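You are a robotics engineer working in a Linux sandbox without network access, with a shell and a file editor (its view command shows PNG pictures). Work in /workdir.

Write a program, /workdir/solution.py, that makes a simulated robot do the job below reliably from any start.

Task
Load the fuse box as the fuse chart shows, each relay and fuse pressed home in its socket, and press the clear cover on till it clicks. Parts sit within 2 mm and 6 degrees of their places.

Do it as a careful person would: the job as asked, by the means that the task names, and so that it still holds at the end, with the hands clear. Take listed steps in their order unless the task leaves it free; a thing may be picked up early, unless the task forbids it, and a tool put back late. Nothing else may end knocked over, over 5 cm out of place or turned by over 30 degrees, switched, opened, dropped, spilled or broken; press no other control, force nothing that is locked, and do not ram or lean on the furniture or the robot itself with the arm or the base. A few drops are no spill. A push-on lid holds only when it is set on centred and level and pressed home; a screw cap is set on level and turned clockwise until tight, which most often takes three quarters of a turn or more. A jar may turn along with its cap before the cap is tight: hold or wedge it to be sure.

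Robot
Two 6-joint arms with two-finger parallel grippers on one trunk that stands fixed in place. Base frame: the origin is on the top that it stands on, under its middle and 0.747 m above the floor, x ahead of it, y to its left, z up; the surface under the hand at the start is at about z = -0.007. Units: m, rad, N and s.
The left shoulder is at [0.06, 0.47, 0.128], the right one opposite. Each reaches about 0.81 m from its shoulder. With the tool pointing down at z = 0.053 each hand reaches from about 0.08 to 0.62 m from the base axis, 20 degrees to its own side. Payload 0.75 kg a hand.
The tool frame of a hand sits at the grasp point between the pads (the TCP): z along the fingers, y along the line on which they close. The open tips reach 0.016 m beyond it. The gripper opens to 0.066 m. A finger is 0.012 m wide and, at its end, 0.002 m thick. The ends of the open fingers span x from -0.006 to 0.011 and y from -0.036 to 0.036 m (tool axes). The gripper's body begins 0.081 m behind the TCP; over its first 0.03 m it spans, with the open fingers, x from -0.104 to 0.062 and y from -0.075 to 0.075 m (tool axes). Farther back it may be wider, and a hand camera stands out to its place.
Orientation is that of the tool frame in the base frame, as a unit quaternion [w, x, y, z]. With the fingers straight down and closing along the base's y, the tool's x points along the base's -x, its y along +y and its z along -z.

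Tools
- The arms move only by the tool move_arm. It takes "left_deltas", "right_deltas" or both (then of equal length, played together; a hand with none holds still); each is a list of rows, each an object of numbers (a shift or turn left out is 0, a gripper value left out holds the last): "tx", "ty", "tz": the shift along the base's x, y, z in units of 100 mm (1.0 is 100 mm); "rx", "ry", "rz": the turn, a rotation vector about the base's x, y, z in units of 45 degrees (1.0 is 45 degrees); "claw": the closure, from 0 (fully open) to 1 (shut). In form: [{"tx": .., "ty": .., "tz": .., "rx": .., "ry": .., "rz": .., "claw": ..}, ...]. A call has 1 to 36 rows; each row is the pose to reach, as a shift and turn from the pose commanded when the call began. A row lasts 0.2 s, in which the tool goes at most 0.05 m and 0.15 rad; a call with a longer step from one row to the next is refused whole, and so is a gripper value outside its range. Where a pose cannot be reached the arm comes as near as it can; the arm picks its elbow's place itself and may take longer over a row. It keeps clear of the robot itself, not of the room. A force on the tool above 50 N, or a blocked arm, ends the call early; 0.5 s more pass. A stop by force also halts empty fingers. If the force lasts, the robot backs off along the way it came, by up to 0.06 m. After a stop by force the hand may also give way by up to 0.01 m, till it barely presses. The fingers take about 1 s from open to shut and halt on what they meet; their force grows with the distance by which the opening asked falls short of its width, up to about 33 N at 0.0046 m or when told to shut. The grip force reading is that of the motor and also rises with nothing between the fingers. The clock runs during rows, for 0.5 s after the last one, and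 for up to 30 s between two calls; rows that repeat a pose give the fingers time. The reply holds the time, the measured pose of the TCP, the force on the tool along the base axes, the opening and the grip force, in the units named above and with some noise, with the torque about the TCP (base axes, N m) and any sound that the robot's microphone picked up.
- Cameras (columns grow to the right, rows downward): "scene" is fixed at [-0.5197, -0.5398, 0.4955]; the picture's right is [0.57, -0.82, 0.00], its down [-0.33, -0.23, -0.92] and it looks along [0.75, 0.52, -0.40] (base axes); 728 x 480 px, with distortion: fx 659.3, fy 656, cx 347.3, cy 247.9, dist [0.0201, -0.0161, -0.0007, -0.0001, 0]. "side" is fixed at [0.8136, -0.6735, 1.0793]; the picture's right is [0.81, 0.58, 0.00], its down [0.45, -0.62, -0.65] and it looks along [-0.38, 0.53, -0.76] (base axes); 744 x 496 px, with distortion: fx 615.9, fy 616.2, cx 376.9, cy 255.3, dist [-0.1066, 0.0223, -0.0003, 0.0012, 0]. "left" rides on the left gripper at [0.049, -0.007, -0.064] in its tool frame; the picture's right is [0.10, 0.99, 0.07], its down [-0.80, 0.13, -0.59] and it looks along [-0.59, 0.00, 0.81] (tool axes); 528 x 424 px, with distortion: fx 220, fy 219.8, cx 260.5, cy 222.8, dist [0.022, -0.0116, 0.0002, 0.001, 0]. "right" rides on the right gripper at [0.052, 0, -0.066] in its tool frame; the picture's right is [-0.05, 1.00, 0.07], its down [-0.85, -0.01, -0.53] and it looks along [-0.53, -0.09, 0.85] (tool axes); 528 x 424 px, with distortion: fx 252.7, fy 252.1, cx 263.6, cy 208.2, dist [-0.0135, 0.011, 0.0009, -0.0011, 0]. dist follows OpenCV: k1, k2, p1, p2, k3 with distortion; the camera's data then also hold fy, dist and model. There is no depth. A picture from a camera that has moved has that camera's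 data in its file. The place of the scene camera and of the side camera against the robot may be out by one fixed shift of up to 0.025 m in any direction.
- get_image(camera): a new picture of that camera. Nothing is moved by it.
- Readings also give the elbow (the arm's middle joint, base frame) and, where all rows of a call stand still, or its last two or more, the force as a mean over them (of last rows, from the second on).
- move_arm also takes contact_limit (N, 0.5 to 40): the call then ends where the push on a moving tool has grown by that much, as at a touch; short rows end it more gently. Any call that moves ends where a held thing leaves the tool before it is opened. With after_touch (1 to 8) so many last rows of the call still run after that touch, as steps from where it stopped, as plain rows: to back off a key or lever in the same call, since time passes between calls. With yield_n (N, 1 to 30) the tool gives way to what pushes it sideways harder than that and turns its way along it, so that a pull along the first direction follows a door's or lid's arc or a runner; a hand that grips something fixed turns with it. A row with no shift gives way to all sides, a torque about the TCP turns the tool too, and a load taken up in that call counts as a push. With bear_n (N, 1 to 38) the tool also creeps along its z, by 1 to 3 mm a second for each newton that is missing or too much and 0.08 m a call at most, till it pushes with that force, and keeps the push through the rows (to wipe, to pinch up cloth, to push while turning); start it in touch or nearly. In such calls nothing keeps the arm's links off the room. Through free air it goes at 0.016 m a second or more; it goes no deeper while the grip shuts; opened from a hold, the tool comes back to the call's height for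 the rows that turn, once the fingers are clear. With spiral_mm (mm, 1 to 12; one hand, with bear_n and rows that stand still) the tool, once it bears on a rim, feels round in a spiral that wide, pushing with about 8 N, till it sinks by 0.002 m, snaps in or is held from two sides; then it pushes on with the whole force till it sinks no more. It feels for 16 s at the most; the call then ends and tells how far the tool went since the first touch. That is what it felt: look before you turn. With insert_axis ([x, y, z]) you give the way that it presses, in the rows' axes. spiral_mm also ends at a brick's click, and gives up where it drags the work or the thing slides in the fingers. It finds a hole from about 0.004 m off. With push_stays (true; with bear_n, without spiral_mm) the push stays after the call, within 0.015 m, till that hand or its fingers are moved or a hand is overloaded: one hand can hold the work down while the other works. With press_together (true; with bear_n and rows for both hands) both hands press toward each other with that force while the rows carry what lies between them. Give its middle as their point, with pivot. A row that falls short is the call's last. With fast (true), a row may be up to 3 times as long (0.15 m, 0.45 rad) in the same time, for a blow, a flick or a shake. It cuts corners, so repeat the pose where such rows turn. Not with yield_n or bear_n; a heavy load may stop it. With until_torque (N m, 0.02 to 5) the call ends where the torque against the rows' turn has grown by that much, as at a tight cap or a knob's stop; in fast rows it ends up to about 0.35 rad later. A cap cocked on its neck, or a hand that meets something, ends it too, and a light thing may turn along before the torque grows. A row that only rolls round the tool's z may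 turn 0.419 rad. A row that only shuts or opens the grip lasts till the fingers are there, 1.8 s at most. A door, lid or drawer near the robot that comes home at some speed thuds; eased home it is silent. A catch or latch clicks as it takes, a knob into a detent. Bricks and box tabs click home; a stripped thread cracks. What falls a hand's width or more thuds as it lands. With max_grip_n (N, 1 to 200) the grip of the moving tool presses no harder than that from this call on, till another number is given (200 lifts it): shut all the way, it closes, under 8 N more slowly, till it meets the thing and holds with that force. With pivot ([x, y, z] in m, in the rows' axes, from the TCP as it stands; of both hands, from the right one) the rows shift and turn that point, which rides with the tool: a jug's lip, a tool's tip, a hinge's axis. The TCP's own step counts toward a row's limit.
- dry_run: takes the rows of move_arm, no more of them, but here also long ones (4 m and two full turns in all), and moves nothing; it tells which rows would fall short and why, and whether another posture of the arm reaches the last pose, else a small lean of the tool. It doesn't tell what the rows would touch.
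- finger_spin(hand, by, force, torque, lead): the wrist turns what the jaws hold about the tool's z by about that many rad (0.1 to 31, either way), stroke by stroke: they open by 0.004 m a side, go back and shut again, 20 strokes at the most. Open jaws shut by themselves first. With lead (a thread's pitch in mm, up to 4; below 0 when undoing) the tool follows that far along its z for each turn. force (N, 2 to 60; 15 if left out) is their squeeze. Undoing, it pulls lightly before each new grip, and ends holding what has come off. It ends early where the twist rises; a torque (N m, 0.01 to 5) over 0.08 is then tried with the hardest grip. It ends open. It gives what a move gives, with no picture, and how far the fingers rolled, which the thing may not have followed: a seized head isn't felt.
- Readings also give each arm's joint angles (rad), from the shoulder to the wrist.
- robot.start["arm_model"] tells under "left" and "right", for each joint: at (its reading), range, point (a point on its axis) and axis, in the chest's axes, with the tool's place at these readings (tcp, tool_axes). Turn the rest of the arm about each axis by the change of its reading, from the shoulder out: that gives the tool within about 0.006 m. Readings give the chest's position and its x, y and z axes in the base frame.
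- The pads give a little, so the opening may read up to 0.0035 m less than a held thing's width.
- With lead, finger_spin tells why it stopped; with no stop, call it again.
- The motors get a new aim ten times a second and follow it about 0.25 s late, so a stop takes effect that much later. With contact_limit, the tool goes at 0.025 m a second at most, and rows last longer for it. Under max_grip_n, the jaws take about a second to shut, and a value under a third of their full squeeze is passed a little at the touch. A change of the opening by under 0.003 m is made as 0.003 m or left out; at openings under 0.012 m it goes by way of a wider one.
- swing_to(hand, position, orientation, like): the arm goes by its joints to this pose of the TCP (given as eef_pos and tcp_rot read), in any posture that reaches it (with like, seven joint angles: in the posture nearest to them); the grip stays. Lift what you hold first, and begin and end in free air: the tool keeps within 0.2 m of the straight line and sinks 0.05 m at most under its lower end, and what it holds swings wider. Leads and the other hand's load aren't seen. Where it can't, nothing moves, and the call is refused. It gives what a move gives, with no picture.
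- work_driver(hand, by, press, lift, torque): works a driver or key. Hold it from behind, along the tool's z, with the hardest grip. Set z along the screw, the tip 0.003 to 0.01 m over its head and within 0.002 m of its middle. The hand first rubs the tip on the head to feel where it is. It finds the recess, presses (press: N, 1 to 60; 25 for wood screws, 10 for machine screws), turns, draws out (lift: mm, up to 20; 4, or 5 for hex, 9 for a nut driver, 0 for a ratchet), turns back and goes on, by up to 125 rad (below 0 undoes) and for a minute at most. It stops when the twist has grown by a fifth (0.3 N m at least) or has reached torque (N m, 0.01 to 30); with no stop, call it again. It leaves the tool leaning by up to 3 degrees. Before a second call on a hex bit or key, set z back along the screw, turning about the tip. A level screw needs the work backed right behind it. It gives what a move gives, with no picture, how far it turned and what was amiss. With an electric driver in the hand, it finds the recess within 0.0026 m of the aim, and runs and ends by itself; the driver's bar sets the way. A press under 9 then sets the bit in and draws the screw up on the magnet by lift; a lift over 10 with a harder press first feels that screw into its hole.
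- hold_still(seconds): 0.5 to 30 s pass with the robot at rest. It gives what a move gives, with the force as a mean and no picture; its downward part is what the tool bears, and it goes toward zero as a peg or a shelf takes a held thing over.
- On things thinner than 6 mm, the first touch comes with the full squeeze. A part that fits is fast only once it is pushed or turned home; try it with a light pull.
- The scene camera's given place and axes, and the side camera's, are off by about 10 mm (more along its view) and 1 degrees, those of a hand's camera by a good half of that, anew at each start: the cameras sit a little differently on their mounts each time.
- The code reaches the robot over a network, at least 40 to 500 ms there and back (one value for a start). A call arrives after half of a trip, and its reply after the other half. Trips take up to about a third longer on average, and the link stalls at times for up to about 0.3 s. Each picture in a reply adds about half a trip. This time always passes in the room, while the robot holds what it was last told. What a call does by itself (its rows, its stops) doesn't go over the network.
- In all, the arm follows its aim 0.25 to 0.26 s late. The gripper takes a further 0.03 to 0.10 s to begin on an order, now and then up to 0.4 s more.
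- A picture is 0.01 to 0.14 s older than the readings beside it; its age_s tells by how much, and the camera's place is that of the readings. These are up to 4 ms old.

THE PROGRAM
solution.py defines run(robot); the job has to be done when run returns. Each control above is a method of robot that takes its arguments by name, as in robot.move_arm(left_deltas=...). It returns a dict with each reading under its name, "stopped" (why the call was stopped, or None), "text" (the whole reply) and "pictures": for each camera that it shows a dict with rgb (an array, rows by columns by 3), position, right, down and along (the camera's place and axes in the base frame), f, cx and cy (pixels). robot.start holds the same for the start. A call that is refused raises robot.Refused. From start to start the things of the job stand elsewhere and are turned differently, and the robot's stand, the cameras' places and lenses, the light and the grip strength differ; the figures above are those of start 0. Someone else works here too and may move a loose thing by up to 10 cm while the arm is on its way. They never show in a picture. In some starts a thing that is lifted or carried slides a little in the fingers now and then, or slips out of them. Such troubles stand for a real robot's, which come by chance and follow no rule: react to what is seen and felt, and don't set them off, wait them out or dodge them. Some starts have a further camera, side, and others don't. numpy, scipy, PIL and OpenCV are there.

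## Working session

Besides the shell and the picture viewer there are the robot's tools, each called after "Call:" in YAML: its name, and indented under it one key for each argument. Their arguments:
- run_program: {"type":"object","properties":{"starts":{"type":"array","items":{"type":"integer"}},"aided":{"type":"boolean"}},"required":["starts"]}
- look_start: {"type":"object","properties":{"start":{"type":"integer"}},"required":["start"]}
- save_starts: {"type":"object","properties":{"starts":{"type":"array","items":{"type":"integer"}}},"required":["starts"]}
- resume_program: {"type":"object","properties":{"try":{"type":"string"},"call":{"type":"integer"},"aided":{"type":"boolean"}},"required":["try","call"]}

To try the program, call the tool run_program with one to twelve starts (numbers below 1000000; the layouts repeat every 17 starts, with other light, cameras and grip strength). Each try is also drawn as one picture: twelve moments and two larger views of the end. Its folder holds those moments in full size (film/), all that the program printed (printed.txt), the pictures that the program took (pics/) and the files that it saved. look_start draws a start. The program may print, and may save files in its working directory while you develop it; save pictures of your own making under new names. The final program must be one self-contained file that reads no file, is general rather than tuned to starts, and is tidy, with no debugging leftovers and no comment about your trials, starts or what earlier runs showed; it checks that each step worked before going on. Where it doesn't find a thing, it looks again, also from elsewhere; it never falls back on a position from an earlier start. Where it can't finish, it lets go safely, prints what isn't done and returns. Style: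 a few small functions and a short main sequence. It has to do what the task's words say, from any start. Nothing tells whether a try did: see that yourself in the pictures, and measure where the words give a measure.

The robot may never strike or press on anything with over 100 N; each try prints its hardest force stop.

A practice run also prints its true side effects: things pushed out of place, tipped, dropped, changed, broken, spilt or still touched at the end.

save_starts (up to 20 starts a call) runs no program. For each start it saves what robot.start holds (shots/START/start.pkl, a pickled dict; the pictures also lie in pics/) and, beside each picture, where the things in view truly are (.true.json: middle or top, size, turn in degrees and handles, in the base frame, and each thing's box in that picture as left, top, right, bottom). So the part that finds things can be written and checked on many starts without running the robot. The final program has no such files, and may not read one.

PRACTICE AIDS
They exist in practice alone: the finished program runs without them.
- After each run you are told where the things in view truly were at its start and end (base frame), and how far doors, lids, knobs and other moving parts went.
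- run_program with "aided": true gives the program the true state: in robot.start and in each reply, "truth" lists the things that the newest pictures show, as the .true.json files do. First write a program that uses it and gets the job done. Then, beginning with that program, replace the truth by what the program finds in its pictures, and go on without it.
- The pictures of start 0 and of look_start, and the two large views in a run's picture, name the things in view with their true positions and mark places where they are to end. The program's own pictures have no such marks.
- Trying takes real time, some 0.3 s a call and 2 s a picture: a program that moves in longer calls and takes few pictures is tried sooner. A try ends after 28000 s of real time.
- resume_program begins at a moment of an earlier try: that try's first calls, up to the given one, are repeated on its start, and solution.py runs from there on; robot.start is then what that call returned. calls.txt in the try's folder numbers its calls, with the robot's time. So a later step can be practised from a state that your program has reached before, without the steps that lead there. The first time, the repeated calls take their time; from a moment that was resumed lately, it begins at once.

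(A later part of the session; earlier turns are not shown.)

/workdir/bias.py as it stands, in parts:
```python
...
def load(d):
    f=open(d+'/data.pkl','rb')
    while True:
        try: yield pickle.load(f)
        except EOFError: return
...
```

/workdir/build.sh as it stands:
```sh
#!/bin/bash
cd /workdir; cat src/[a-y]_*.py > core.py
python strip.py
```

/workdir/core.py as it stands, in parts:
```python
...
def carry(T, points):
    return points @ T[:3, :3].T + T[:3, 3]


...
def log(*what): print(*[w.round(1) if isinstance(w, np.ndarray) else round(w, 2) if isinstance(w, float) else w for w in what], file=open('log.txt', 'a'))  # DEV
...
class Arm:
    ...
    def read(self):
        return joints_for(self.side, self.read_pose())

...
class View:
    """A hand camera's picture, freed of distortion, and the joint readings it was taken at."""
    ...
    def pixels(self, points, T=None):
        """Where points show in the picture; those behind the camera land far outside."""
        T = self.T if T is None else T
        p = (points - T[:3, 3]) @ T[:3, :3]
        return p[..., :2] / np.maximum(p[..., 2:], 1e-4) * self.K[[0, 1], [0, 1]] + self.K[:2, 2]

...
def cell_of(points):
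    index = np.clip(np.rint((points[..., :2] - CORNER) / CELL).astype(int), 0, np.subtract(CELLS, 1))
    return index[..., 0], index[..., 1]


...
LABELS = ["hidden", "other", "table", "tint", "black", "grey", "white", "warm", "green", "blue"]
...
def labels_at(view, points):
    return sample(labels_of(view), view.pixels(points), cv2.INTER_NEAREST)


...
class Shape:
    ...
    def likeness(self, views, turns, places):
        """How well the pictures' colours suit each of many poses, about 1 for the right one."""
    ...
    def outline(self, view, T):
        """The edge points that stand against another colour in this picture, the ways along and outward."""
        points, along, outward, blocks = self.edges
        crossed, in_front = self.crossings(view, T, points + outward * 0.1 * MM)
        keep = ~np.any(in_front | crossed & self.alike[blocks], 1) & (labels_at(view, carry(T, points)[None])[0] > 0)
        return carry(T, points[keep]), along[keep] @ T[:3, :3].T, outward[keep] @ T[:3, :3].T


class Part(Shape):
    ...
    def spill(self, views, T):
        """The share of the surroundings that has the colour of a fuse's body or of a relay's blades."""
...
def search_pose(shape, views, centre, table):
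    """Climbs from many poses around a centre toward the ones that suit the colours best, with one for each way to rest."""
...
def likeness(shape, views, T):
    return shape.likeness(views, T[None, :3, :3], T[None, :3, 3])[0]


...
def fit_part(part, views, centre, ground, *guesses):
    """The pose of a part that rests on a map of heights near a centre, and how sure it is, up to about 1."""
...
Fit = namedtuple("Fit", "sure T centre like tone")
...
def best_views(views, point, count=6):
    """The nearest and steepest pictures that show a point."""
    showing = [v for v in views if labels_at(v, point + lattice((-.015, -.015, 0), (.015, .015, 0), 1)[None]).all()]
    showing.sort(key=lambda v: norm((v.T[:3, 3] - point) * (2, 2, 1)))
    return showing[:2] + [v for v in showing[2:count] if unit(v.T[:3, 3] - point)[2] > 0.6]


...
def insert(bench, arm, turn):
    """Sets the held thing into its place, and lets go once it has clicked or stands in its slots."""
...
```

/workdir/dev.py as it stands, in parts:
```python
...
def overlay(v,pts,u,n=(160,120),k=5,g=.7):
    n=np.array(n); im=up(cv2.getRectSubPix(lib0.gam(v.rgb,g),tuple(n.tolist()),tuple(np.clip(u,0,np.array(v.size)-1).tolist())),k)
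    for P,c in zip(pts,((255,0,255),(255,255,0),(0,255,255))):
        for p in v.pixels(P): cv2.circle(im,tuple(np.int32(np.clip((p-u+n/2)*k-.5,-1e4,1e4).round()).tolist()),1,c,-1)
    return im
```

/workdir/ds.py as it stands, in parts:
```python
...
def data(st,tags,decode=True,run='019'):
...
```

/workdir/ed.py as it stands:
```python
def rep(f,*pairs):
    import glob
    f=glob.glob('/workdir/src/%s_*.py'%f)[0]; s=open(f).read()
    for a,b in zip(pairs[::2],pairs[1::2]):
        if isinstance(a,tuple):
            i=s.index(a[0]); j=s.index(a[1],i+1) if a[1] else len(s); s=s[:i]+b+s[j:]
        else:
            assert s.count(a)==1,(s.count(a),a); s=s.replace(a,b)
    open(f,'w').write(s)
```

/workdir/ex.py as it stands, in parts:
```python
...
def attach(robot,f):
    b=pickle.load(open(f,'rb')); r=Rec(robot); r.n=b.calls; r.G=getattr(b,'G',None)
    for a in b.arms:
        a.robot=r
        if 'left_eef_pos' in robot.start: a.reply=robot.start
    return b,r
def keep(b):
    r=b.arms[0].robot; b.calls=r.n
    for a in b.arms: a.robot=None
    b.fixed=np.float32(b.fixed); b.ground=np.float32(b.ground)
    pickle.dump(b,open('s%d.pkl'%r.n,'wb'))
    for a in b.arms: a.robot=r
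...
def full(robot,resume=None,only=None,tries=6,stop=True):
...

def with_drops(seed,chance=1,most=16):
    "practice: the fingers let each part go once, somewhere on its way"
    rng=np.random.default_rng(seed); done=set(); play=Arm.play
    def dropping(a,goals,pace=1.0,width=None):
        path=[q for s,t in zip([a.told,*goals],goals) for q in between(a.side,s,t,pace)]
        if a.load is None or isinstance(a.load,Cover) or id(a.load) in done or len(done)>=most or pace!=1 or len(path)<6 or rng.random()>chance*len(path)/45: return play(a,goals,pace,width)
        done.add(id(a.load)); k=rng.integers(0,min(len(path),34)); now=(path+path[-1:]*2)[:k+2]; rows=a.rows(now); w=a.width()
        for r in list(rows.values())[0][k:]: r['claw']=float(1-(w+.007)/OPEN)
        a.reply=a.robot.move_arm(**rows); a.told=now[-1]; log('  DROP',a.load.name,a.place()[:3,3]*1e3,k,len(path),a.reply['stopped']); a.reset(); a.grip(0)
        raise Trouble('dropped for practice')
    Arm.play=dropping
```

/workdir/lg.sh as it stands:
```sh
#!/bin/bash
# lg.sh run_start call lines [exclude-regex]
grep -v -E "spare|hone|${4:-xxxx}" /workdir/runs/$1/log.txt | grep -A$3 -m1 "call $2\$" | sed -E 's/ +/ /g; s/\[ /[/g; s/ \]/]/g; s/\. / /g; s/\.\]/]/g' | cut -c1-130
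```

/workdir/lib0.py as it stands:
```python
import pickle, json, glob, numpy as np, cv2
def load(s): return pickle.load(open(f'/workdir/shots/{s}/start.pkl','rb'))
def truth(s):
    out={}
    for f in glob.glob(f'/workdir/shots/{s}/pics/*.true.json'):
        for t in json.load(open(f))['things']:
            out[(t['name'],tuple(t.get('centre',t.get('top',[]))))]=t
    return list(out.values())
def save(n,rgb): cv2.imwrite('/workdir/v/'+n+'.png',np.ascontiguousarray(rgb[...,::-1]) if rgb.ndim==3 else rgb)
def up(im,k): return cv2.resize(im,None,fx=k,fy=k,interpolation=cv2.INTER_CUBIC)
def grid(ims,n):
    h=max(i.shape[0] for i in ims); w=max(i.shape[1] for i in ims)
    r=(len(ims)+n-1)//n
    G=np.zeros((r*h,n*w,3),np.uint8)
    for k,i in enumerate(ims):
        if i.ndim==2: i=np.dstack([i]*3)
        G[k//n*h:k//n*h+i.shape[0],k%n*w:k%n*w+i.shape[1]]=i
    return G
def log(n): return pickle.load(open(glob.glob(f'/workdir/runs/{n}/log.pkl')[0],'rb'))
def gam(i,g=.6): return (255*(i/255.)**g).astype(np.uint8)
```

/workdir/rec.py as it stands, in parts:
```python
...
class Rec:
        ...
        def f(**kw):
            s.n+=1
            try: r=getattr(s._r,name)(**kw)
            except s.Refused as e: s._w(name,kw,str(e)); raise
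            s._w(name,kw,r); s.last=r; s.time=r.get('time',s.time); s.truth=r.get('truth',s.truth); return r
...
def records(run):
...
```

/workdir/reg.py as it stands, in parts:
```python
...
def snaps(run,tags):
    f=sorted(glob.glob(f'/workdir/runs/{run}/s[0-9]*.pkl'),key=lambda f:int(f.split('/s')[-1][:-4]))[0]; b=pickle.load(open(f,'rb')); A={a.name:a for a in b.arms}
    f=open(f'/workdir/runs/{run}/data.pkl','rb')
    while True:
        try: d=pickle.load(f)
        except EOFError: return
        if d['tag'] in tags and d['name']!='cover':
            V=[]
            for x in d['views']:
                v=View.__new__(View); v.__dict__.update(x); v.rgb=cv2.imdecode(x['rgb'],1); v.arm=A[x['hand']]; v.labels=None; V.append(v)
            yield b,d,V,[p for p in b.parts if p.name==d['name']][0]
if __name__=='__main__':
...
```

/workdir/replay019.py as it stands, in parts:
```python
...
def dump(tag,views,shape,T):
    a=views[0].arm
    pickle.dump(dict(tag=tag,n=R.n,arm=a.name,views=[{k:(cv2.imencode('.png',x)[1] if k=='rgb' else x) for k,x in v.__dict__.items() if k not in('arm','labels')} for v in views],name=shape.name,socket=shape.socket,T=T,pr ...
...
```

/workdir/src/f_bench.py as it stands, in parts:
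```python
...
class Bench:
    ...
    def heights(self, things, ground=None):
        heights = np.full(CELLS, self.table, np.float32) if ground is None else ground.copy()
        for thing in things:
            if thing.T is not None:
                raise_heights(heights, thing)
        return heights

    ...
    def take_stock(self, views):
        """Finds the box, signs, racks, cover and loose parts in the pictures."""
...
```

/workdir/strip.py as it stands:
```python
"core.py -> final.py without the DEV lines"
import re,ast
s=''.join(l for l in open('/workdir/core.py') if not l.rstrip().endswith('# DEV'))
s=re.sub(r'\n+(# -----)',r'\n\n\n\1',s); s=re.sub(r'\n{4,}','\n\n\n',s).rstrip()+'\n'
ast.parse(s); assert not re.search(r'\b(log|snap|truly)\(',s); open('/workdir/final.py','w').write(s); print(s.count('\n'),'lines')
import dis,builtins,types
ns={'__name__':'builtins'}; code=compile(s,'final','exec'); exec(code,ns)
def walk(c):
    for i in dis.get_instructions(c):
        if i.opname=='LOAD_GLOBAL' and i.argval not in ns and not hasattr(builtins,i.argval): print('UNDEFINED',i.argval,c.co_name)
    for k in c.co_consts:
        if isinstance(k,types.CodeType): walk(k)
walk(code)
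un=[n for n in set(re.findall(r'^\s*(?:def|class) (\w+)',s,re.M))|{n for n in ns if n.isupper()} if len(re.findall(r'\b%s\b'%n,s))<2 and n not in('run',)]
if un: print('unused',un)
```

View /workdir/v/p.png

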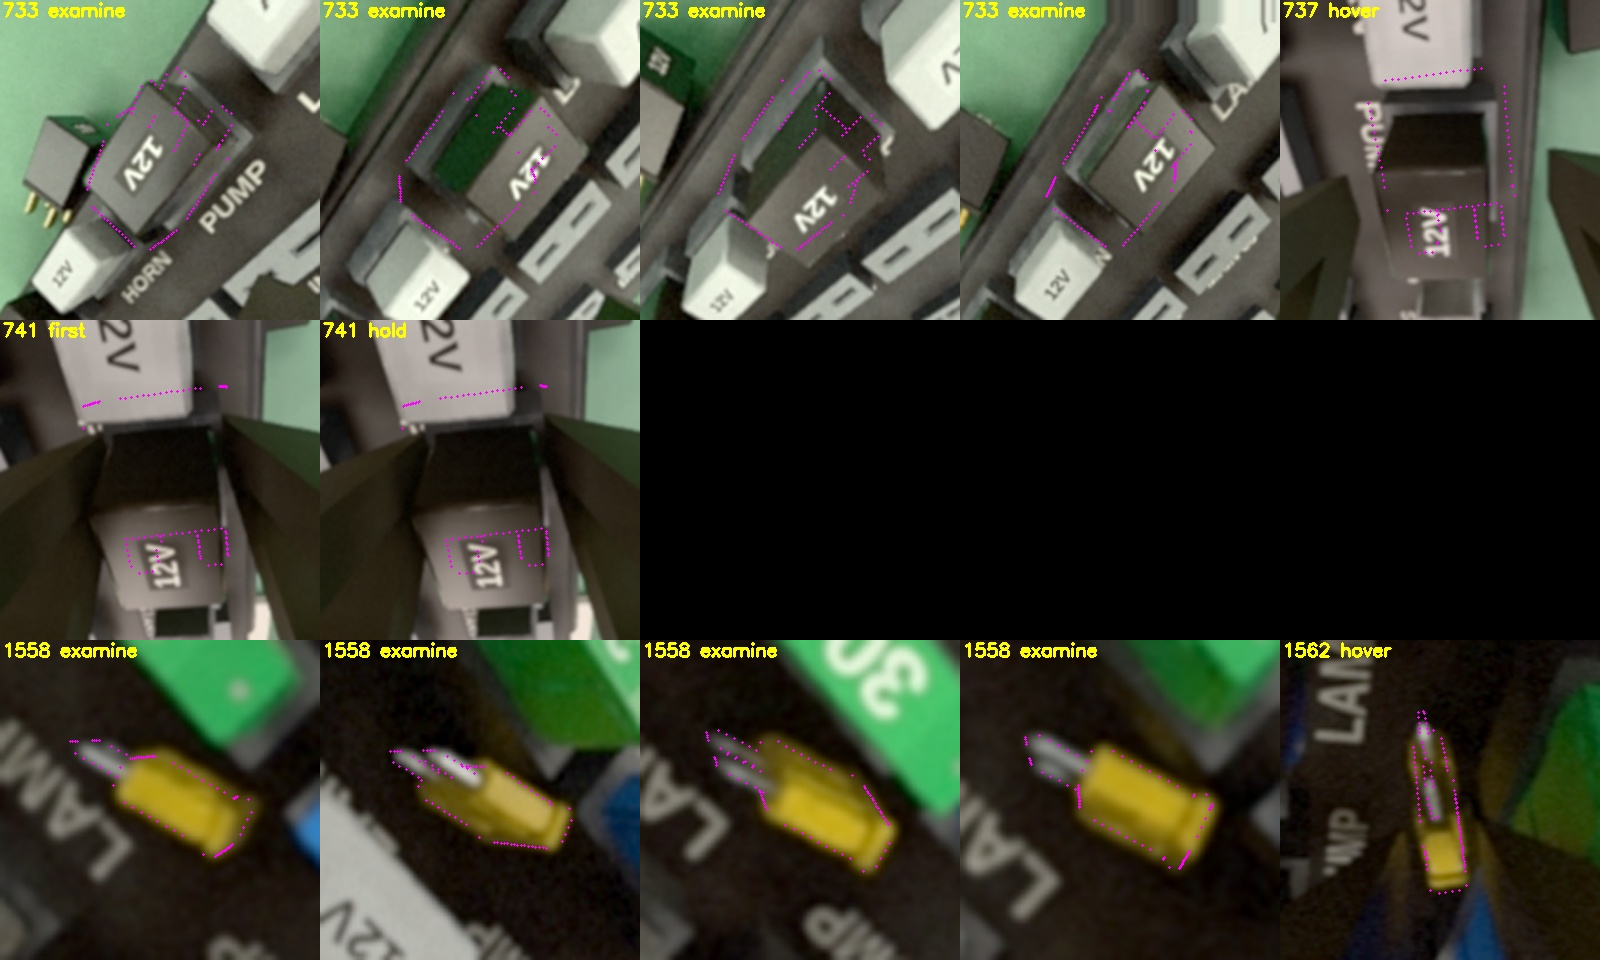

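```bash
cd /workdir && cat > b.py <<'EOF'
from ed import rep
rep('e',
'''        """The share of the surroundings that has the colour of a fuse's body or of a relay's blades."""
        found, label = [], LABELS.index(self.looks[1] if "fuse" in self.name else "warm")
''','''        """The share of the surroundings that has the body's colour, or that of the blades if these show as brass."""
        brass = np.mean([labels_at(view, carry(T, self.middles[None, 2:])) == LABELS.index("warm") for view in views])
        found, label = [], LABELS.index("warm" if brass > 0.15 else self.looks[1])
''')
rep('f','''self.fixed, self.ground, self.bare = box''','''self.fixed, self.floor, self.bare = box''',
'''        self.ground = np.where(field, self.heights([self.box, self.cover], self.fixed), self.table)
''','''        self.floor = np.where(field, self.fixed, self.table)
''',
'''    def nearest(self, T):''','''    def ground(self):
        """The heights at which a loose part may rest."""
        return self.heights([self.box, self.cover, *(part for part in self.parts if part.seated)], self.floor)

    def nearest(self, T):''',
'''        loose, fits, kept = [part for part in self.parts if not part.seated], [], []''','''        loose, ground, fits, kept = [part for part in self.parts if not part.seated], self.ground(), [], []''',
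'''spot, self.ground)''','''spot, ground)''')
rep('h','bench.ground,','bench.ground(),')
EOF
python b.py && ./build.sh && grep -n "floor" src/f_bench.py | cut -c1-140; sed -i 's/b.ground=np.float32(b.ground)/b.floor=np.float32(b.floor)/' ex.py
cat > stock.py <<'EOF'
"stock.py runs..: redo every stock-taking of recorded runs and compare with the truth"
import sys,glob,re; sys.path.insert(0,'/workdir')
from dev import *
core.log=lambda *a: None
def rounds(run):
    F=sorted(glob.glob(f'/workdir/runs/{run}/s[0-9]*.pkl'),key=lambda f:int(f.split('/s')[-1][:-4])); N=[int(f.split('/s')[-1][:-4]) for f in F]
    L=open(f'/workdir/runs/{run}/log.txt').read(); C=[(int(m[1]),bool(m[2])) for m in re.finditer(r'call (\d+)\n(  again)?',L)]
    spans=[(0,N[0])]+[(a,c) for (a,g),(c,_) in zip(C,C[1:]+[(N[-1],0)]) if g]; b=None
    for n,(name,kw,r) in enumerate(records(run)):
        if not spans: return
        if n>=spans[0][0] and b is None:
            b=pickle.load(open(F[max([0]+[i for i,k in enumerate(N) if k<=n])],'rb')); A={a.name:a for a in b.arms}; V=[]; b.rounds=int(n>0); b.doubted=[]; b.__dict__.pop('ground',None); tr={}
        if b is not None and isinstance(r,dict):
            if name=='get_image':
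                V.append(View(A[kw['camera']],r['pictures'][kw['camera']]))
                for t in r['truth']: tr[t['name'],tuple(t.get('centre',()))]=t
            elif 'left_eef_pos' in r:
                for a in b.arms: a.reply=r
        if n>=spans[0][1]: yield b,V,list(tr.values()),spans.pop(0)[0]; b=None
if __name__=='__main__':
  for run in sorted(r.split('/')[-2] for g in sys.argv[1:] for r in glob.glob(f'/workdir/runs/{g}*/data.pkl')):
    for b,V,tr,n in rounds(run):
        b.take_stock(V); out=[]
        for i,p in enumerate(b.parts):
            if p.seated: continue
            if p.T is None: out.append(p.name+' NONE'); continue
            d=min(norm(carry(b.G,np.array(t['centre']))-carry(p.T,Z*(p.size[2]-p.blade)/2)) for t in tr if t['name'].startswith(p.kind))
            if d>.012 and p.name!='red small fuse' or p.sure<.4: out.append('%s %.2f off %.0f'%(p.name,p.sure,d*1e3))
        print(run,n,out,flush=True)
EOF
export OMP_NUM_THREADS=1; (python stock.py 056_start60 043 > /tmp/o1.txt 2>&1 &  python stock.py 056_start201 053 > /tmp/o2.txt 2>&1; wait; cat /tmp/o1.txt /tmp/o2.txt)
```

```text
1819 lines
104:        self.box.T, self.cover, self.fixed, self.floor, self.bare = box, Cover(scale), None, None, None
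118:        return self.heights([self.box, self.cover, *(part for part in self.parts if part.seated)], self.floor)
134:        floor, top = votes(views, self.table), votes(views, self.table + 0.03)
135:        self.bare = floor["table"] + floor["tint"] > 0.4
141:        tinted = sum(level["tint"] - 3 * level["table"] for level in (floor, votes(views, self.table + 0.055)))
143:        signs, racks, white = self.sign_heights(floor), [], votes(views, self.table + 0.01)
150:        self.floor = np.where(field, self.fixed, self.table)
189:    def sign_heights(self, floor):
191:        seen = ndimage.binary_opening(floor["table"] + floor["tint"] > 0.3, np.ones((3, 3)))
Still running in the background as job /tmp/bash_jobs.1000/313a461b633d (pid 13261).
```

```bash
for i in $(seq 56); do [ -f /tmp/bash_jobs.1000/313a461b633d/rc ] && break; sleep 10; done; cat /tmp/o1.txt /tmp/o2.txt | cut -c1-200
```

```text
043_start37 0 []
043_start46 0 []
043_start48 0 []
043_start52 0 []
043_start52 718 []
056_start60 0 []
056_start60 108 []
056_start60 179 ['grey micro relay 0.37 off 297']
056_start60 311 []
056_start60 441 []
056_start60 607 ['black power relay 0.53 off 31']
056_start60 748 []
056_start60 905 ['red small fuse 0.39 off 146']
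056_start60 1103 []
056_start60 1299 []
056_start60 1438 []
056_start60 1596 []
053_start101 0 []
053_start101 197 []
053_start109 0 []
053_start111 0 []
053_start111 347 []
053_start176 0 []
053_start176 461 []
056_start201 0 []
056_start201 227 []
056_start201 408 ['orange large fuse 0.40 off 11']
056_start201 559 []
056_start201 685 []
056_start201 788 []
056_start201 919 []
056_start201 1267 []
056_start201 1434 ['yellow small fuse NONE']
056_start201 1495 []
056_start201 1565 ['yellow small fuse 0.20 off 325']
056_start201 1637 ['yellow small fuse 0.20 off 374']
056_start201 1699 ['yellow small fuse 0.28 off 4']
```

```bash
cd /workdir && cat > a.py <<'EOF'
from stock import *
ims=[]; keep={}
for b,V,tr,n in rounds('056_start60'):
    if n in (179,607,905):
        keep[n]=(b,V,tr)
pickle.dump(keep,open('/tmp/k60.pkl','wb'))
EOF
cat > c.py <<'EOF'
from stock import *
ims=[]
for n,(b,V,tr) in pickle.load(open('/tmp/k60.pkl','rb')).items():
    b.take_stock(V); name={179:'grey micro relay',607:'black power relay',905:'red small fuse'}[n]
    for p in b.parts:
        if p.name==name and not p.seated and p.T is not None:
            c=carry(p.T,p.centre); W=best_views(V,c); print(n,p.sure,c,p.T[2,:3],len(W),likeness(p,W,p.T),p.spill(W,p.T))
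            if p.sure<.6: ims+=([overlay(v,[p.outline(v,p.T)[0]],v.pixels(c),(80,80),3) for v in W]*6)[:6]
    print([(carry(b.G,np.array(t['centre'])).round(3),t['tilt']) for t in tr if t['name'].startswith(name.split()[1]) and n<900])
save('p',grid(ims,6))
EOF
export OMP_NUM_THREADS=1; python a.py; python c.py
```

```text
179 0.7992965666696363 [0.4894 0.2217 0.    ] [-0.      1.     -0.0001] 3 0.7581209869253507 0.03426791277258567
179 0.37067321648549534 [ 0.3184 -0.0176  0.0302] [-0.187   0.9782 -0.0902] 2 0.43914943286150565 0.022727272727272728
[(array([0.483, 0.224, 0.   ]), 90), (array([0.414, 0.367, 0.009]), 90)]
607 0.5256193443841263 [ 0.2985 -0.0253  0.0334] [-0.  1.  0.] 2 0.785801735406798 0.04568527918781726
[(array([ 0.318, -0.053,  0.042]), 0), (array([ 0.283, -0.017,  0.006]), 90), (array([0.321, 0.021, 0.042]), 0)]
905 0.3853838880414579 [ 0.1928 -0.3377  0.0155] [ 0.0808 -0.2096  0.9744] 3 0.40750715610587795 0.06965174129353234
905 0.7997133281915314 [ 0.4856 -0.028  -0.0045] [-0.0002  1.     -0.0015] 4 0.9779779211658561 0.006734006734006734
[]
```

View /workdir/v/p.png

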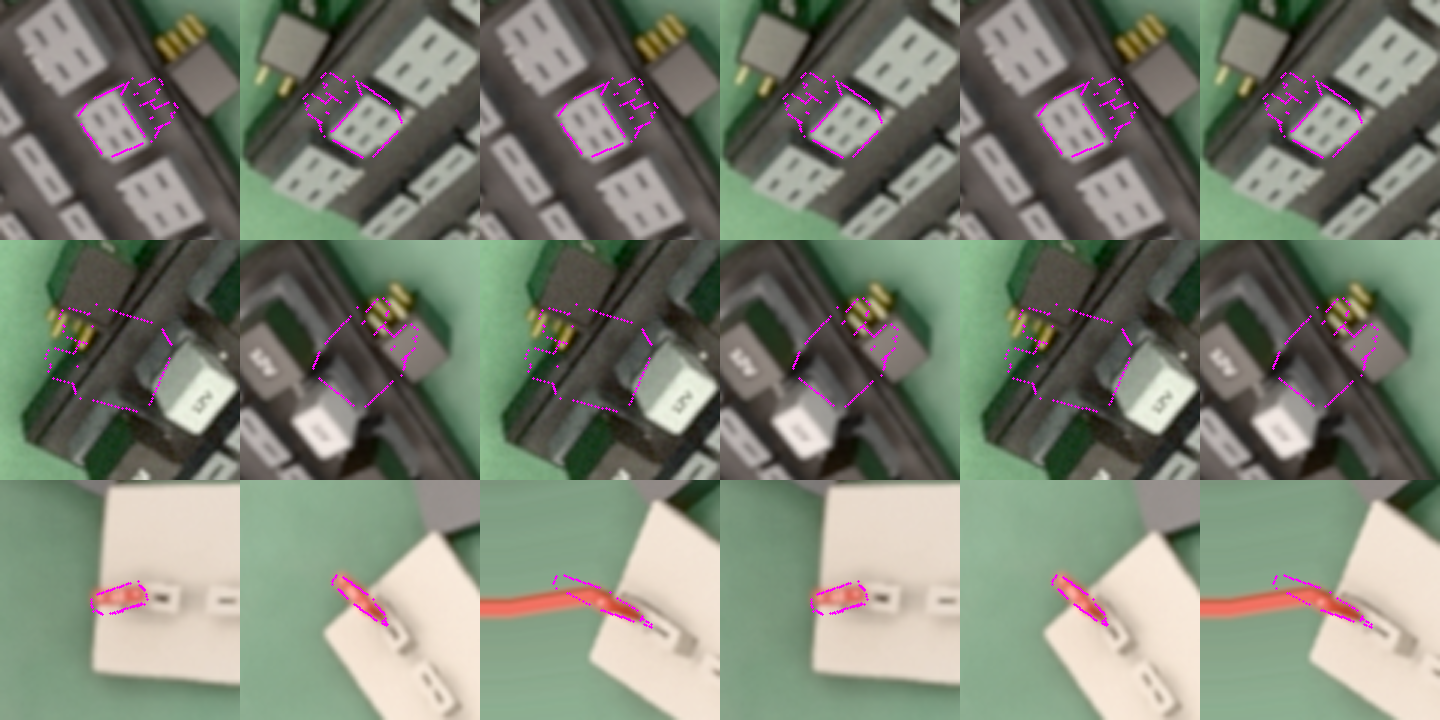

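```bash
cd /workdir && cat > b.py <<'EOF'
from ed import rep
rep('e','def search_pose(shape, views, centre, table):','def search_pose(shape, views, centre, ground):',
'''    random = np.random.default_rng(0)
''','''    random, table = np.random.default_rng(0), ground.min()
''',
''' - 0.06 * tilt
''',''' - 0.06 * tilt
        score -= 15 * np.maximum(ground[cell_of(centres)] - table - 0.012, 0) * (shape.colour == "black")
''')
rep('f','''fits.append(Fit(sure, T,''','''fits.append(Fit(sure * (0.6 if boxed[cell] else 1), T,''',
'''                    if not taken[cell_of(carry(T, like.centre))]:
''','''                    if not taken[cell := cell_of(carry(T, like.centre))]:
''',
'''        # Nothing lies on the box until something has been carried over it.
        taken = self.heights([p for p in self.parts if p.seated] if self.rounds else [self.box]) > self.table + 0.02
''','''        # Nothing lies on the box until something has been carried over it, and seldom then.
        boxed = self.heights([self.box]) > self.table + 0.02
        taken = self.heights([part for part in self.parts if part.seated]) > self.table + 0.02 if self.rounds else boxed
''')
EOF
python b.py && ./build.sh && python --version && sed -i 's/b.ground)$/b.ground())/; s/b=pickle.load(open(f,.rb.)); A=/b=pickle.load(open(f,"rb")); b.floor=b.__dict__.pop("ground") if "ground" in b.__dict__ else b.floor; A=/' reg.py && python - <<'EOF'
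s=open('/workdir/reg.py').read()
s=s.replace("            yield b,d,V,","            b.box.T=d['box']\n            for p,k in zip(b.parts,d['seated']): p.seated=k; p.T=b.box.T@p.socket\n            yield b,d,V,")
open('/workdir/reg.py','w').write(s)
EOF
cat > a.py <<'EOF'
from reg import *
def ex(b,p,V,prior):
    c=carry(prior,p.centre); fits=[]
    for k in range(2,len(V)+1):
        fits.append(fit_part(p,V[:k],c,b.ground(),prior,*(T for T,_ in fits)))
        if not .1<fits[-1][1]<.65: break
        c=carry(fits[-1][0],p.centre)
    return fits[np.argmax([s+.05*i for i,(_,s) in enumerate(fits)])]
for run in sorted(r.split('/')[-2] for g in sys.argv[1:] for r in glob.glob(f'/workdir/runs/{g}*/data.pkl')):
    S=[]
    for b,d,V,p in snaps(run,['examine']):
        T,s=ex(b,p,V,d['prior']); m=carry(T,Z*(p.size[2]-p.blade)/2); t=min(d['truth'],key=lambda t:norm(carry(d['G'],np.array(t['centre']))-m)); e=norm(carry(d['G'],np.array(t['centre']))-m); S.append(s)
        if s<.6 or (e>.005 or abs(np.degrees(np.arccos(T[2,2]*.9999))-t['tilt'])>15) and p.name!='red small fuse': print(run,d['n'],p.name,len(V),round(s,2),round(e*1e3),T[2,:3].round(1),t['tilt'])
    print(run,len(S),np.median(S).round(2))
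EOF
export OMP_NUM_THREADS=1; (python c.py; python a.py 056 043) > /tmp/o1.txt 2>&1 & python a.py 053 031 > /tmp/o2.txt 2>&1; wait; cat /tmp/o1.txt /tmp/o2.txt | cut -c1-150
```

```text
1821 lines
Python 3.13.15
Traceback (most recent call last):
  File "/workdir/c.py", line 4, in <module>
    b.take_stock(V); name={179:'grey micro relay',607:'black power relay',905:'red small fuse'}[n]
    ~~~~~~~~~~~~^^^
  File "/workdir/core.py", line 1065, in take_stock
    self.find_parts(views, field)
    ~~~~~~~~~~~~~~~^^^^^^^^^^^^^^
  File "/workdir/core.py", line 1146, in find_parts
    T, sure = fit_part(like, near, spot, ground)
              ~~~~~~~~^^^^^^^^^^^^^^^^^^^^^^^^^^
  File "/workdir/core.py", line 901, in fit_part
    for T in (*guesses, *search_pose(part, views, centre, ground.min())):
                         ~~~~~~~~~~~^^^^^^^^^^^^^^^^^^^^^^^^^^^^^^^^^^^
  File "/workdir/core.py", line 812, in search_pose
    score -= 15 * np.maximum(ground[cell_of(centres)] - table - 0.012, 0) * (shape.colour == "black")
                             ~~~~~~^^^^^^^^^^^^^^^^^^
IndexError: invalid index to scalar variable.
Traceback (most recent call last):
  File "/workdir/a.py", line 12, in <module>
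    T,s=ex(b,p,V,d['prior']); m=carry(T,Z*(p.size[2]-p.blade)/2); t=min(d['truth'],key=lambda t:norm(carry(d['G'],np.array(t['centre']))-m)); e=norm(c
        ~~^^^^^^^^^^^^^^^^^^
  File "/workdir/a.py", line 5, in ex
    fits.append(fit_part(p,V[:k],c,b.ground(),prior,*(T for T,_ in fits)))
                ~~~~~~~~^^^^^^^^^^^^^^^^^^^^^^^^^^^^^^^^^^^^^^^^^^^^^^^^^
  File "/workdir/core.py", line 901, in fit_part
    for T in (*guesses, *search_pose(part, views, centre, ground.min())):
                         ~~~~~~~~~~~^^^^^^^^^^^^^^^^^^^^^^^^^^^^^^^^^^^
  File "/workdir/core.py", line 812, in search_pose
    score -= 15 * np.maximum(ground[cell_of(centres)] - table - 0.012, 0) * (shape.colour == "black")
                             ~~~~~~^^^^^^^^^^^^^^^^^^
IndexError: invalid index to scalar variable.
Traceback (most recent call last):
  File "/workdir/a.py", line 12, in <module>
    T,s=ex(b,p,V,d['prior']); m=carry(T,Z*(p.size[2]-p.blade)/2); t=min(d['truth'],key=lambda t:norm(carry(d['G'],np.array(t['centre']))-m)); e=norm(c
        ~~^^^^^^^^^^^^^^^^^^
  File "/workdir/a.py", line 5, in ex
    fits.append(fit_part(p,V[:k],c,b.ground(),prior,*(T for T,_ in fits)))
                ~~~~~~~~^^^^^^^^^^^^^^^^^^^^^^^^^^^^^^^^^^^^^^^^^^^^^^^^^
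  File "/workdir/core.py", line 901, in fit_part
    for T in (*guesses, *search_pose(part, views, centre, ground.min())):
                         ~~~~~~~~~~~^^^^^^^^^^^^^^^^^^^^^^^^^^^^^^^^^^^
  File "/workdir/core.py", line 812, in search_pose
    score -= 15 * np.maximum(ground[cell_of(centres)] - table - 0.012, 0) * (shape.colour == "black")
                             ~~~~~~^^^^^^^^^^^^^^^^^^
IndexError: invalid index to scalar variable.
```

```bash
cd /workdir && sed -i 's/search_pose(part, views, centre, ground.min())/search_pose(part, views, centre, ground)/' src/e_parts.py && ./build.sh && export OMP_NUM_THREADS=1; (python c.py; python a.py 056 043) > /tmp/o1.txt 2>&1 & python a.py 053 031 > /tmp/o2.txt 2>&1; wait; cat /tmp/o1.txt /tmp/o2.txt | cut -c1-150
```

```text
1821 lines
179 0.7992965666696363 [0.4894 0.2217 0.    ] [-0.      1.     -0.0001] 3 0.7581209869253507 0.03426791277258567
179 0.3603238045855815 [0.4085 0.3658 0.0096] [-0.  1.  0.] 3 0.35446596542316167 0.08813559322033898
[(array([0.483, 0.224, 0.   ]), 90), (array([0.414, 0.367, 0.009]), 90)]
607 0.47386180686946766 [ 0.2941 -0.0132  0.0384] [0.0729 0.8066 0.5865] 2 0.7147242429437172 0.03608247422680412
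[(array([ 0.318, -0.053,  0.042]), 0), (array([ 0.283, -0.017,  0.006]), 90), (array([0.321, 0.021, 0.042]), 0)]
905 0.3853838880414579 [ 0.1928 -0.3377  0.0155] [ 0.0808 -0.2096  0.9744] 3 0.40750715610587795 0.06965174129353234
905 0.7997133281915314 [ 0.4856 -0.028  -0.0045] [-0.0002  1.     -0.0015] 4 0.9779779211658561 0.006734006734006734
[]
043_start37 23 0.85
043_start46 374 yellow large fuse 4 0.58 2 [0.  0.8 0.6] 53
043_start46 417 yellow large fuse 4 0.58 2 [0.  0.8 0.6] 53
043_start46 493 green large fuse 4 0.55 2 [ 0.  -0.3  1. ] 17
043_start46 29 0.83
043_start48 26 0.88
043_start52 25 0.84
056_start201 1558 yellow small fuse 4 0.4 2 [-1.  0.  0.] 90
056_start201 1637 yellow small fuse 2 -0.06 334 [-1.   0.2 -0. ] 0
056_start201 1699 yellow small fuse 2 -0.23 376 [-1.  0. -0.] 0
056_start201 34 0.84
056_start60 108 black power relay 2 -0.21 32 [-1.  0.  0.] 90
056_start60 683 grey micro relay 4 0.52 1 [-1.  0. -0.] 90
056_start60 733 black power relay 4 -0.28 26 [ 0. -0.  1.] 0
056_start60 815 black power relay 4 0.58 1 [-1. -0.  0.] 90
056_start60 1575 red small fuse 4 0.59 146 [-0.  0.  1.] 90
056_start60 38 0.84
031_start26 339 orange large fuse 2 -0.16 64 [ 0.1  0.9 -0.4] 90
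031_start26 676 red small fuse 4 0.6 146 [ 0. -0.  1.] 90
031_start26 958 yellow small fuse 2 0.76 1 [-0.1  0.9  0.5] 90
031_start26 1051 red small fuse 4 0.59 310 [ 0. -0.  1.] 0
031_start26 29 0.82
031_start27 214 grey micro relay 2 0.53 2 [ 0.   1.  -0.1] 90
031_start27 563 green large fuse 2 0.43 7 [ 0.1  0.9 -0.3] 90
031_start27 26 0.83
031_start28 23 0.87
031_start31 750 tan small fuse 4 0.32 87 [-0.8  0.5 -0.1] 90
031_start31 1022 red small fuse 2 -0.12 113 [-1.  -0.2 -0.2] 90
031_start31 1311 red small fuse 2 0.51 120 [-0.1  0.8  0.5] 90
031_start31 25 0.81
031_start32 381 yellow large fuse 3 0.21 72 [ 0.  1. -0.] 90
031_start32 25 0.9
031_start33 24 0.86
053_start101 26 0.84
053_start109 23 0.87
053_start111 347 black power relay 2 -0.2 20 [-0.1  0.9  0.5] 90
053_start111 1031 tan small fuse 2 0.41 7 [ 0.1  0.6 -0.8] 90
053_start111 28 0.85
053_start176 461 blue large fuse 2 -0.17 69 [-1. -0. -0.] 90
053_start176 24 0.84
```

```bash
cd /workdir && python - <<'EOF'
s=open('ex.py').read()
s=s.replace("def with_drops(seed,chance=1,most=16):","def with_drops(seed,chance=1,most=16,what=''):").replace("isinstance(a.load,Cover) or id","what not in a.load.name or id")
s=s.replace("b=pickle.load(open(f,'rb')); r=Rec","b=pickle.load(open(f,'rb')); b.floor=b.__dict__.pop('ground') if 'ground' in b.__dict__ else b.floor; r=Rec")
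open('ex.py','w').write(s)
EOF
cat > solution.py <<'EOF'
import sys; sys.path.insert(0,'/workdir')
from ex import *
def run(robot):
    with_drops(int(abs(robot.start['left_eef_pos'][0])*1e4),1.2,17); full(robot,tries=8,stop=False)
EOF
```

```text
(no output)
```

Call:
run_program:
  starts: [53,55,58]
  aided: true

```text
start 53: the program ran to its end; ended at 3484 s after 2434 calls; force stops 0; side effects: none; picture: runs/057_start53/film.png
truly, at the start (base frame, m): fuse box middle [0.304, 0.022, 0.016], turned -86.0 degrees; power relay middle [0.454, 0.32, 0.006], turned 6.0 degrees; micro relay middle [0.313, 0.425, 0.003], turned -100.0 degrees; power relay middle [0.272, 0.321, 0.015], turned 155.0 degrees; micro relay middle [0.403, 0.44, 0.003], turned 27.0 degrees; power relay middle [0.43, 0.098, 0.006], turned -96.0 degrees; large blade fuse middle [0.442, 0.032, 0.0], turned 70.0 degrees; large blade fuse middle [0.238, 0.206, 0.0], turned 51.0 degrees; large blade fuse middle [0.532, 0.304, 0.0], turned 135.0 degrees; large blade fuse middle [0.215, 0.267, 0.0], turned 109.0 degrees; large blade fuse middle [0.525, 0.053, 0.0], turned -121.0 degrees; small blade fuse middle [0.127, -0.29, -0.002], turned 41.0 degrees; small blade fuse middle [0.172, -0.152, -0.002], turned -128.0 degrees; small blade fuse middle [0.47, -0.036, -0.002], turned 152.0 degrees; small blade fuse middle [0.519, 0.107, -0.002], turned -75.0 degrees; small blade fuse middle [0.166, 0.063, -0.002], turned -89.0 degrees
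truly, at the end (base frame, m): fuse box middle [0.312, 0.024, 0.016], turned -88.0 degrees; power relay middle [0.29, 0.068, 0.038], turned -178.0 degrees; micro relay middle [0.352, 0.062, 0.044], turned -88.0 degrees; power relay middle [0.356, -0.048, 0.045], turned 92.0 degrees; micro relay middle [0.354, -0.011, 0.044], turned -88.0 degrees; power relay middle [0.35, 0.099, 0.044], turned 92.0 degrees; large blade fuse middle [0.309, 0.097, 0.041], turned 92.0 degrees; large blade fuse middle [0.31, 0.061, 0.041], turned 92.0 degrees; large blade fuse middle [0.312, 0.024, 0.041], turned -88.0 degrees; large blade fuse middle [0.313, -0.013, 0.041], turned -88.0 degrees; large blade fuse middle [0.314, -0.049, 0.041], turned 92.0 degrees; small blade fuse middle [0.276, -0.053, 0.034], turned -88.0 degrees; small blade fuse middle [0.272, 0.068, 0.035], turned -88.0 degrees; small blade fuse middle [0.273, 0.038, 0.034], turned -88.0 degrees; small blade fuse middle [0.274, 0.008, 0.034], turned -88.0 degrees; small blade fuse middle [0.275, -0.023, 0.034], turned -88.0 degrees
calibration rms 0.19 21
roll [ 0.   0.5 -1.4] 3.2
roll [-0.2  0.3  0. ] 2.8
A step failed: dropped for practice
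A step failed: dropped for practice
A step failed: dropped for practice
A step failed: dropped for practice
A step failed: dropped for practice
A step failed: dropped for practice
A step failed: dropped for practice
A step failed: the green large fuse is not where it was seen
A step failed: dropped for practice
A step failed: dropped for practice
A step failed: dropped for practice
A step failed: dropped for practice
A step failed: dropped for practice
A step failed: dropped for practice
A step failed: dropped for practice
Not done: black power relay, cover
time 3483.7

start 55: the program ran to its end; ended at 3309 s after 2159 calls; force stops 0; side effects: none; picture: runs/057_start55/film.png
truly, at the start (base frame, m): fuse box middle [0.37, -0.041, 0.013], turned -9.0 degrees; power relay middle [0.418, 0.155, 0.002], turned 93.0 degrees; micro relay middle [0.14, 0.267, 0.009], turned -11.0 degrees; power relay middle [0.385, 0.25, 0.002], turned -27.0 degrees; micro relay middle [0.359, 0.123, -0.002], turned -62.0 degrees; power relay middle [0.171, -0.121, 0.002], turned 52.0 degrees; large blade fuse middle [0.274, 0.377, -0.005], turned 13.0 degrees; large blade fuse middle [0.185, 0.022, -0.005], turned 38.0 degrees; large blade fuse middle [0.048, 0.112, -0.005], turned -53.0 degrees; large blade fuse middle [0.308, 0.081, -0.005], turned 130.0 degrees; large blade fuse middle [0.238, -0.167, -0.005], turned 1.0 degrees; small blade fuse middle [0.144, -0.05, -0.007], turned -11.0 degrees; small blade fuse middle [0.451, -0.167, -0.007], turned 123.0 degrees; small blade fuse middle [0.326, -0.479, -0.007], turned 94.0 degrees; small blade fuse middle [0.173, -0.184, -0.007], turned -96.0 degrees; small blade fuse middle [0.122, -0.287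, -0.007], turned 113.0 degrees
truly, at the end (base frame, m): fuse box middle [0.368, -0.039, 0.013], turned -10.0 degrees; power relay middle [0.455, -0.008, 0.044], turned 170.0 degrees; micro relay middle [0.336, 0.013, 0.043], turned -10.0 degrees; power relay middle [0.376, 0.006, 0.043], turned 170.0 degrees; micro relay middle [0.415, -0.001, 0.043], turned 170.0 degrees; power relay middle [0.296, 0.019, 0.043], turned -10.0 degrees; large blade fuse middle [0.289, -0.025, 0.04], turned 170.0 degrees; large blade fuse middle [0.328, -0.032, 0.04], turned -10.0 degrees; large blade fuse middle [0.368, -0.039, 0.04], turned 170.0 degrees; large blade fuse middle [0.408, -0.046, 0.04], turned -10.0 degrees; large blade fuse middle [0.447, -0.053, 0.04], turned -10.0 degrees; small blade fuse middle [0.28, -0.066, 0.032], turned 170.0 degrees; small blade fuse middle [0.312, -0.071, 0.034], turned -10.0 degrees; small blade fuse middle [0.345, -0.077, 0.032], turned -10.0 degrees; small blade fuse middle [0.377, -0.082, 0.032], turned 170.0 degrees; small blade fuse middle [0.41, -0.088, 0.032], turned -10.0 degrees
calibration rms 0.15 25
roll [-0.4  0.2 -0.6] -1.1
roll [-0.4  0.4 -0.1] -1.3
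A step failed: dropped for practice
A step failed: dropped for practice
A step failed: dropped for practice
A step failed: dropped for practice
A step failed: dropped for practice
A step failed: the orange large fuse is not where it was seen
A step failed: dropped for practice
A step failed: dropped for practice
A step failed: dropped for practice
A step failed: dropped for practice
A step failed: dropped for practice
A step failed: dropped for practice
A step failed: dropped for practice
A step failed: dropped for practice
The fuse box is loaded and its cover is on.
time 3308.7

start 58: the program ran to its end; ended at 3793 s after 2267 calls; force stops 0; side effects: none; picture: runs/057_start58/film.png
truly, at the start (base frame, m): fuse box middle [0.307, 0.024, 0.021], turned -84.0 degrees; power relay middle [0.248, 0.441, 0.01], turned 55.0 degrees; micro relay middle [0.459, 0.063, 0.007], turned 122.0 degrees; power relay middle [0.153, 0.346, 0.01], turned -64.0 degrees; micro relay middle [0.506, 0.021, 0.007], turned -147.0 degrees; power relay middle [0.205, 0.237, 0.017], turned -95.0 degrees; large blade fuse middle [0.273, 0.281, 0.019], turned 85.0 degrees; large blade fuse middle [0.46, 0.193, 0.004], turned 147.0 degrees; large blade fuse middle [0.157, 0.195, 0.004], turned 105.0 degrees; large blade fuse middle [0.399, 0.303, 0.004], turned -61.0 degrees; large blade fuse middle [0.182, 0.065, 0.004], turned 78.0 degrees; small blade fuse middle [0.506, -0.065, 0.002], turned 87.0 degrees; small blade fuse middle [0.172, -0.194, 0.002], turned 154.0 degrees; small blade fuse middle [0.402, 0.062, 0.002], turned 179.0 degrees; small blade fuse middle [0.16, -0.049, 0.002], turned 14.0 degrees; small blade fuse middle [0.246, -0.224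, 0.012], turned 180.0 degrees
truly, at the end (base frame, m): fuse box middle [0.311, 0.03, 0.021], turned -83.0 degrees; power relay middle [0.364, -0.04, 0.05], turned -83.0 degrees; micro relay middle [0.359, -0.002, 0.049], turned -83.0 degrees; power relay middle [0.344, 0.111, 0.05], turned -83.0 degrees; micro relay middle [0.349, 0.073, 0.049], turned -83.0 degrees; power relay middle [0.354, 0.036, 0.05], turned -83.0 degrees; large blade fuse middle [0.302, 0.106, 0.047], turned 97.0 degrees; large blade fuse middle [0.307, 0.068, 0.047], turned 97.0 degrees; large blade fuse middle [0.311, 0.03, 0.046], turned 97.0 degrees; large blade fuse middle [0.316, -0.007, 0.046], turned -83.0 degrees; large blade fuse middle [0.321, -0.045, 0.047], turned 97.0 degrees; small blade fuse middle [0.282, -0.052, 0.04], turned -83.0 degrees; small blade fuse middle [0.267, 0.072, 0.04], turned 97.0 degrees; small blade fuse middle [0.271, 0.041, 0.04], turned -83.0 degrees; small blade fuse middle [0.274, 0.01, 0.04], turned 97.0 degrees; small blade fuse middle [0.278, -0.021, 0.04], turned 97.0 degrees
calibration rms 0.14 21
roll [ 0.4  0.2 -0.5] 2.2
roll [ 0.9 -0.3 -0.2] -2.9
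A step failed: dropped for practice
A step failed: dropped for practice
A step failed: dropped for practice
A step failed: dropped for practice
A step failed: dropped for practice
A step failed: dropped for practice
A step failed: dropped for practice
A step failed: dropped for practice
A step failed: dropped for practice
A step failed: dropped for practice
A step failed: dropped for practice
A step failed: dropped for practice
A step failed: the fingers did not get round the red small fuse
A step failed: the red small fuse did not go into its place
The fuse box is loaded and its cover is on.
time 3792.8
```

```bash
cd /workdir; grep -n "green small fuse .* call" runs/057_start55/log.txt; n=$(grep "green small fuse .* call" runs/057_start55/log.txt | tail -1 | awk '{print $NF}'); ./lg.sh 057_start55 $n 42 'settle|rack|dry' | grep -v "hold\|examine"; cat > a.py <<'EOF'
from dev import *
last=None
for n,(name,kw,r) in enumerate(records('057_start55')):
    if isinstance(r,dict):
        for t in r.get('truth') or []:
            if t['name'].startswith('small') and norm(np.array(t['centre'][:2])-(0.312,-0.071))<.012:
                k=(t['centre'][2],t['foot_top_z'],t['tilt'])
                if k!=last: print(n,t['centre'],k[1:]); last=k
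EOF
python a.py | tail -12; grep -h "DROP.*relay\|DROP.*cover" runs/057_start53/log.txt; grep -h "DROP.*cover" runs/057*/log.txt
```

```text
681:green small fuse 2524.6 call 1636
green small fuse 2524.6 call 1636
 grip right axis 0 cost 5.41 1.89 lean 10.01 A 11.0
 hover 0.63 0.85 [0.4 0.1 -0.2] [0.4 -0.6 0.4] 
 down [-0.7 0.6 0.8] [2.7 3.3 8.4]
 width -1.2 25.8
 meet [222.1 -0.7 120.6] 0.25 1.6 99.65
 both 0.36 [-0.4 -0.1 -3.5] 0.7 [0 -0 -0] | true [0 -1 3] tilt 15/14
 down [-0.5 0 -0.7] [-0.5 -1.1 4]
 width -0.96 26.5
 taken 0.4 [0.6 0.3 3.2] 0.49
 box [0.1 1.1 -0.1] -0.17 0.67 255
 box [-0.4 -0 -0.9] -0.19 0.46 423
 over [0.2 -0 2.6] [-0.1 -0.1 -0.1] | box [1 1 1]
 push 11 [0.9 -0.2 1.3] [0.8 -0.3 5.6]
 push 20 [0.6 0.3 -0.4] [0 -0.2 15.8]
 push 28 [0.5 0.2 -0.8] [2.6 -5 27.3]
 push 35 [-0.7 0.4 -4.5] [0.9 1.9 27.8]
 push 35 [-0.7 0.4 -4.5] [0.9 1.9 27.8] snap
blue small fuse 2600.5 call 1678
 grip right axis 0 cost 6.04 -0.38 lean 20.01 B 11.0
 hover 0.69 1.1 [-0.8 -0.3 -0.1] [0.8 -0.6 -1.6] 
 down [0.8 -0.1 0.4] [-5.8 -1.7 17.9]
 width -0.9 26.6
 rest [158.8 -39.3 6.4]
 DROP blue small fuse [364.7 -368.1 77.5] 4 22 None
 TROUBLE dropped for practice
blue small fuse 2633.7 call 1700
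 again
 box [1.4 -0.5 0.5] 2.14 0.76 2100
blue small fuse 2700.2 call 1760
 grip right axis 2 cost 8.44 5.0 lean 17.52 A 11.0
 hover 0.77 0.86 [0.4 0.3 0.1] [-0.2 -0.3 -1.7] 
 down [-0.2 0.4 -0.8] [0.2 -0.7 -3.9]
 width -0.8 26.3
1665 [0.313, -0.073, 0.073] ([0.063, 0.083], 1)
1667 [0.313, -0.072, 0.041] ([0.031, 0.052], 2)
1668 [0.313, -0.072, 0.04] ([0.03, 0.05], 2)
1670 [0.314, -0.072, 0.041] ([0.031, 0.051], 2)
1671 [0.315, -0.072, 0.04] ([0.03, 0.05], 2)
1672 [0.314, -0.072, 0.038] ([0.028, 0.048], 1)
1673 [0.314, -0.072, 0.038] ([0.028, 0.048], 2)
1674 [0.313, -0.072, 0.034] ([0.024, 0.044], 1)
  DROP black power relay [376.  171.3  92.7] 10 20 None
  DROP grey micro relay [372.6  79.8 134. ] 9 21 None
  DROP black power relay [254.1  90.7 152.7] 11 43 None
  DROP grey micro relay [221.2  57.7 175.6] 14 16 None
  DROP black power relay [222.7   9.3 221.2] 26 29 None
```

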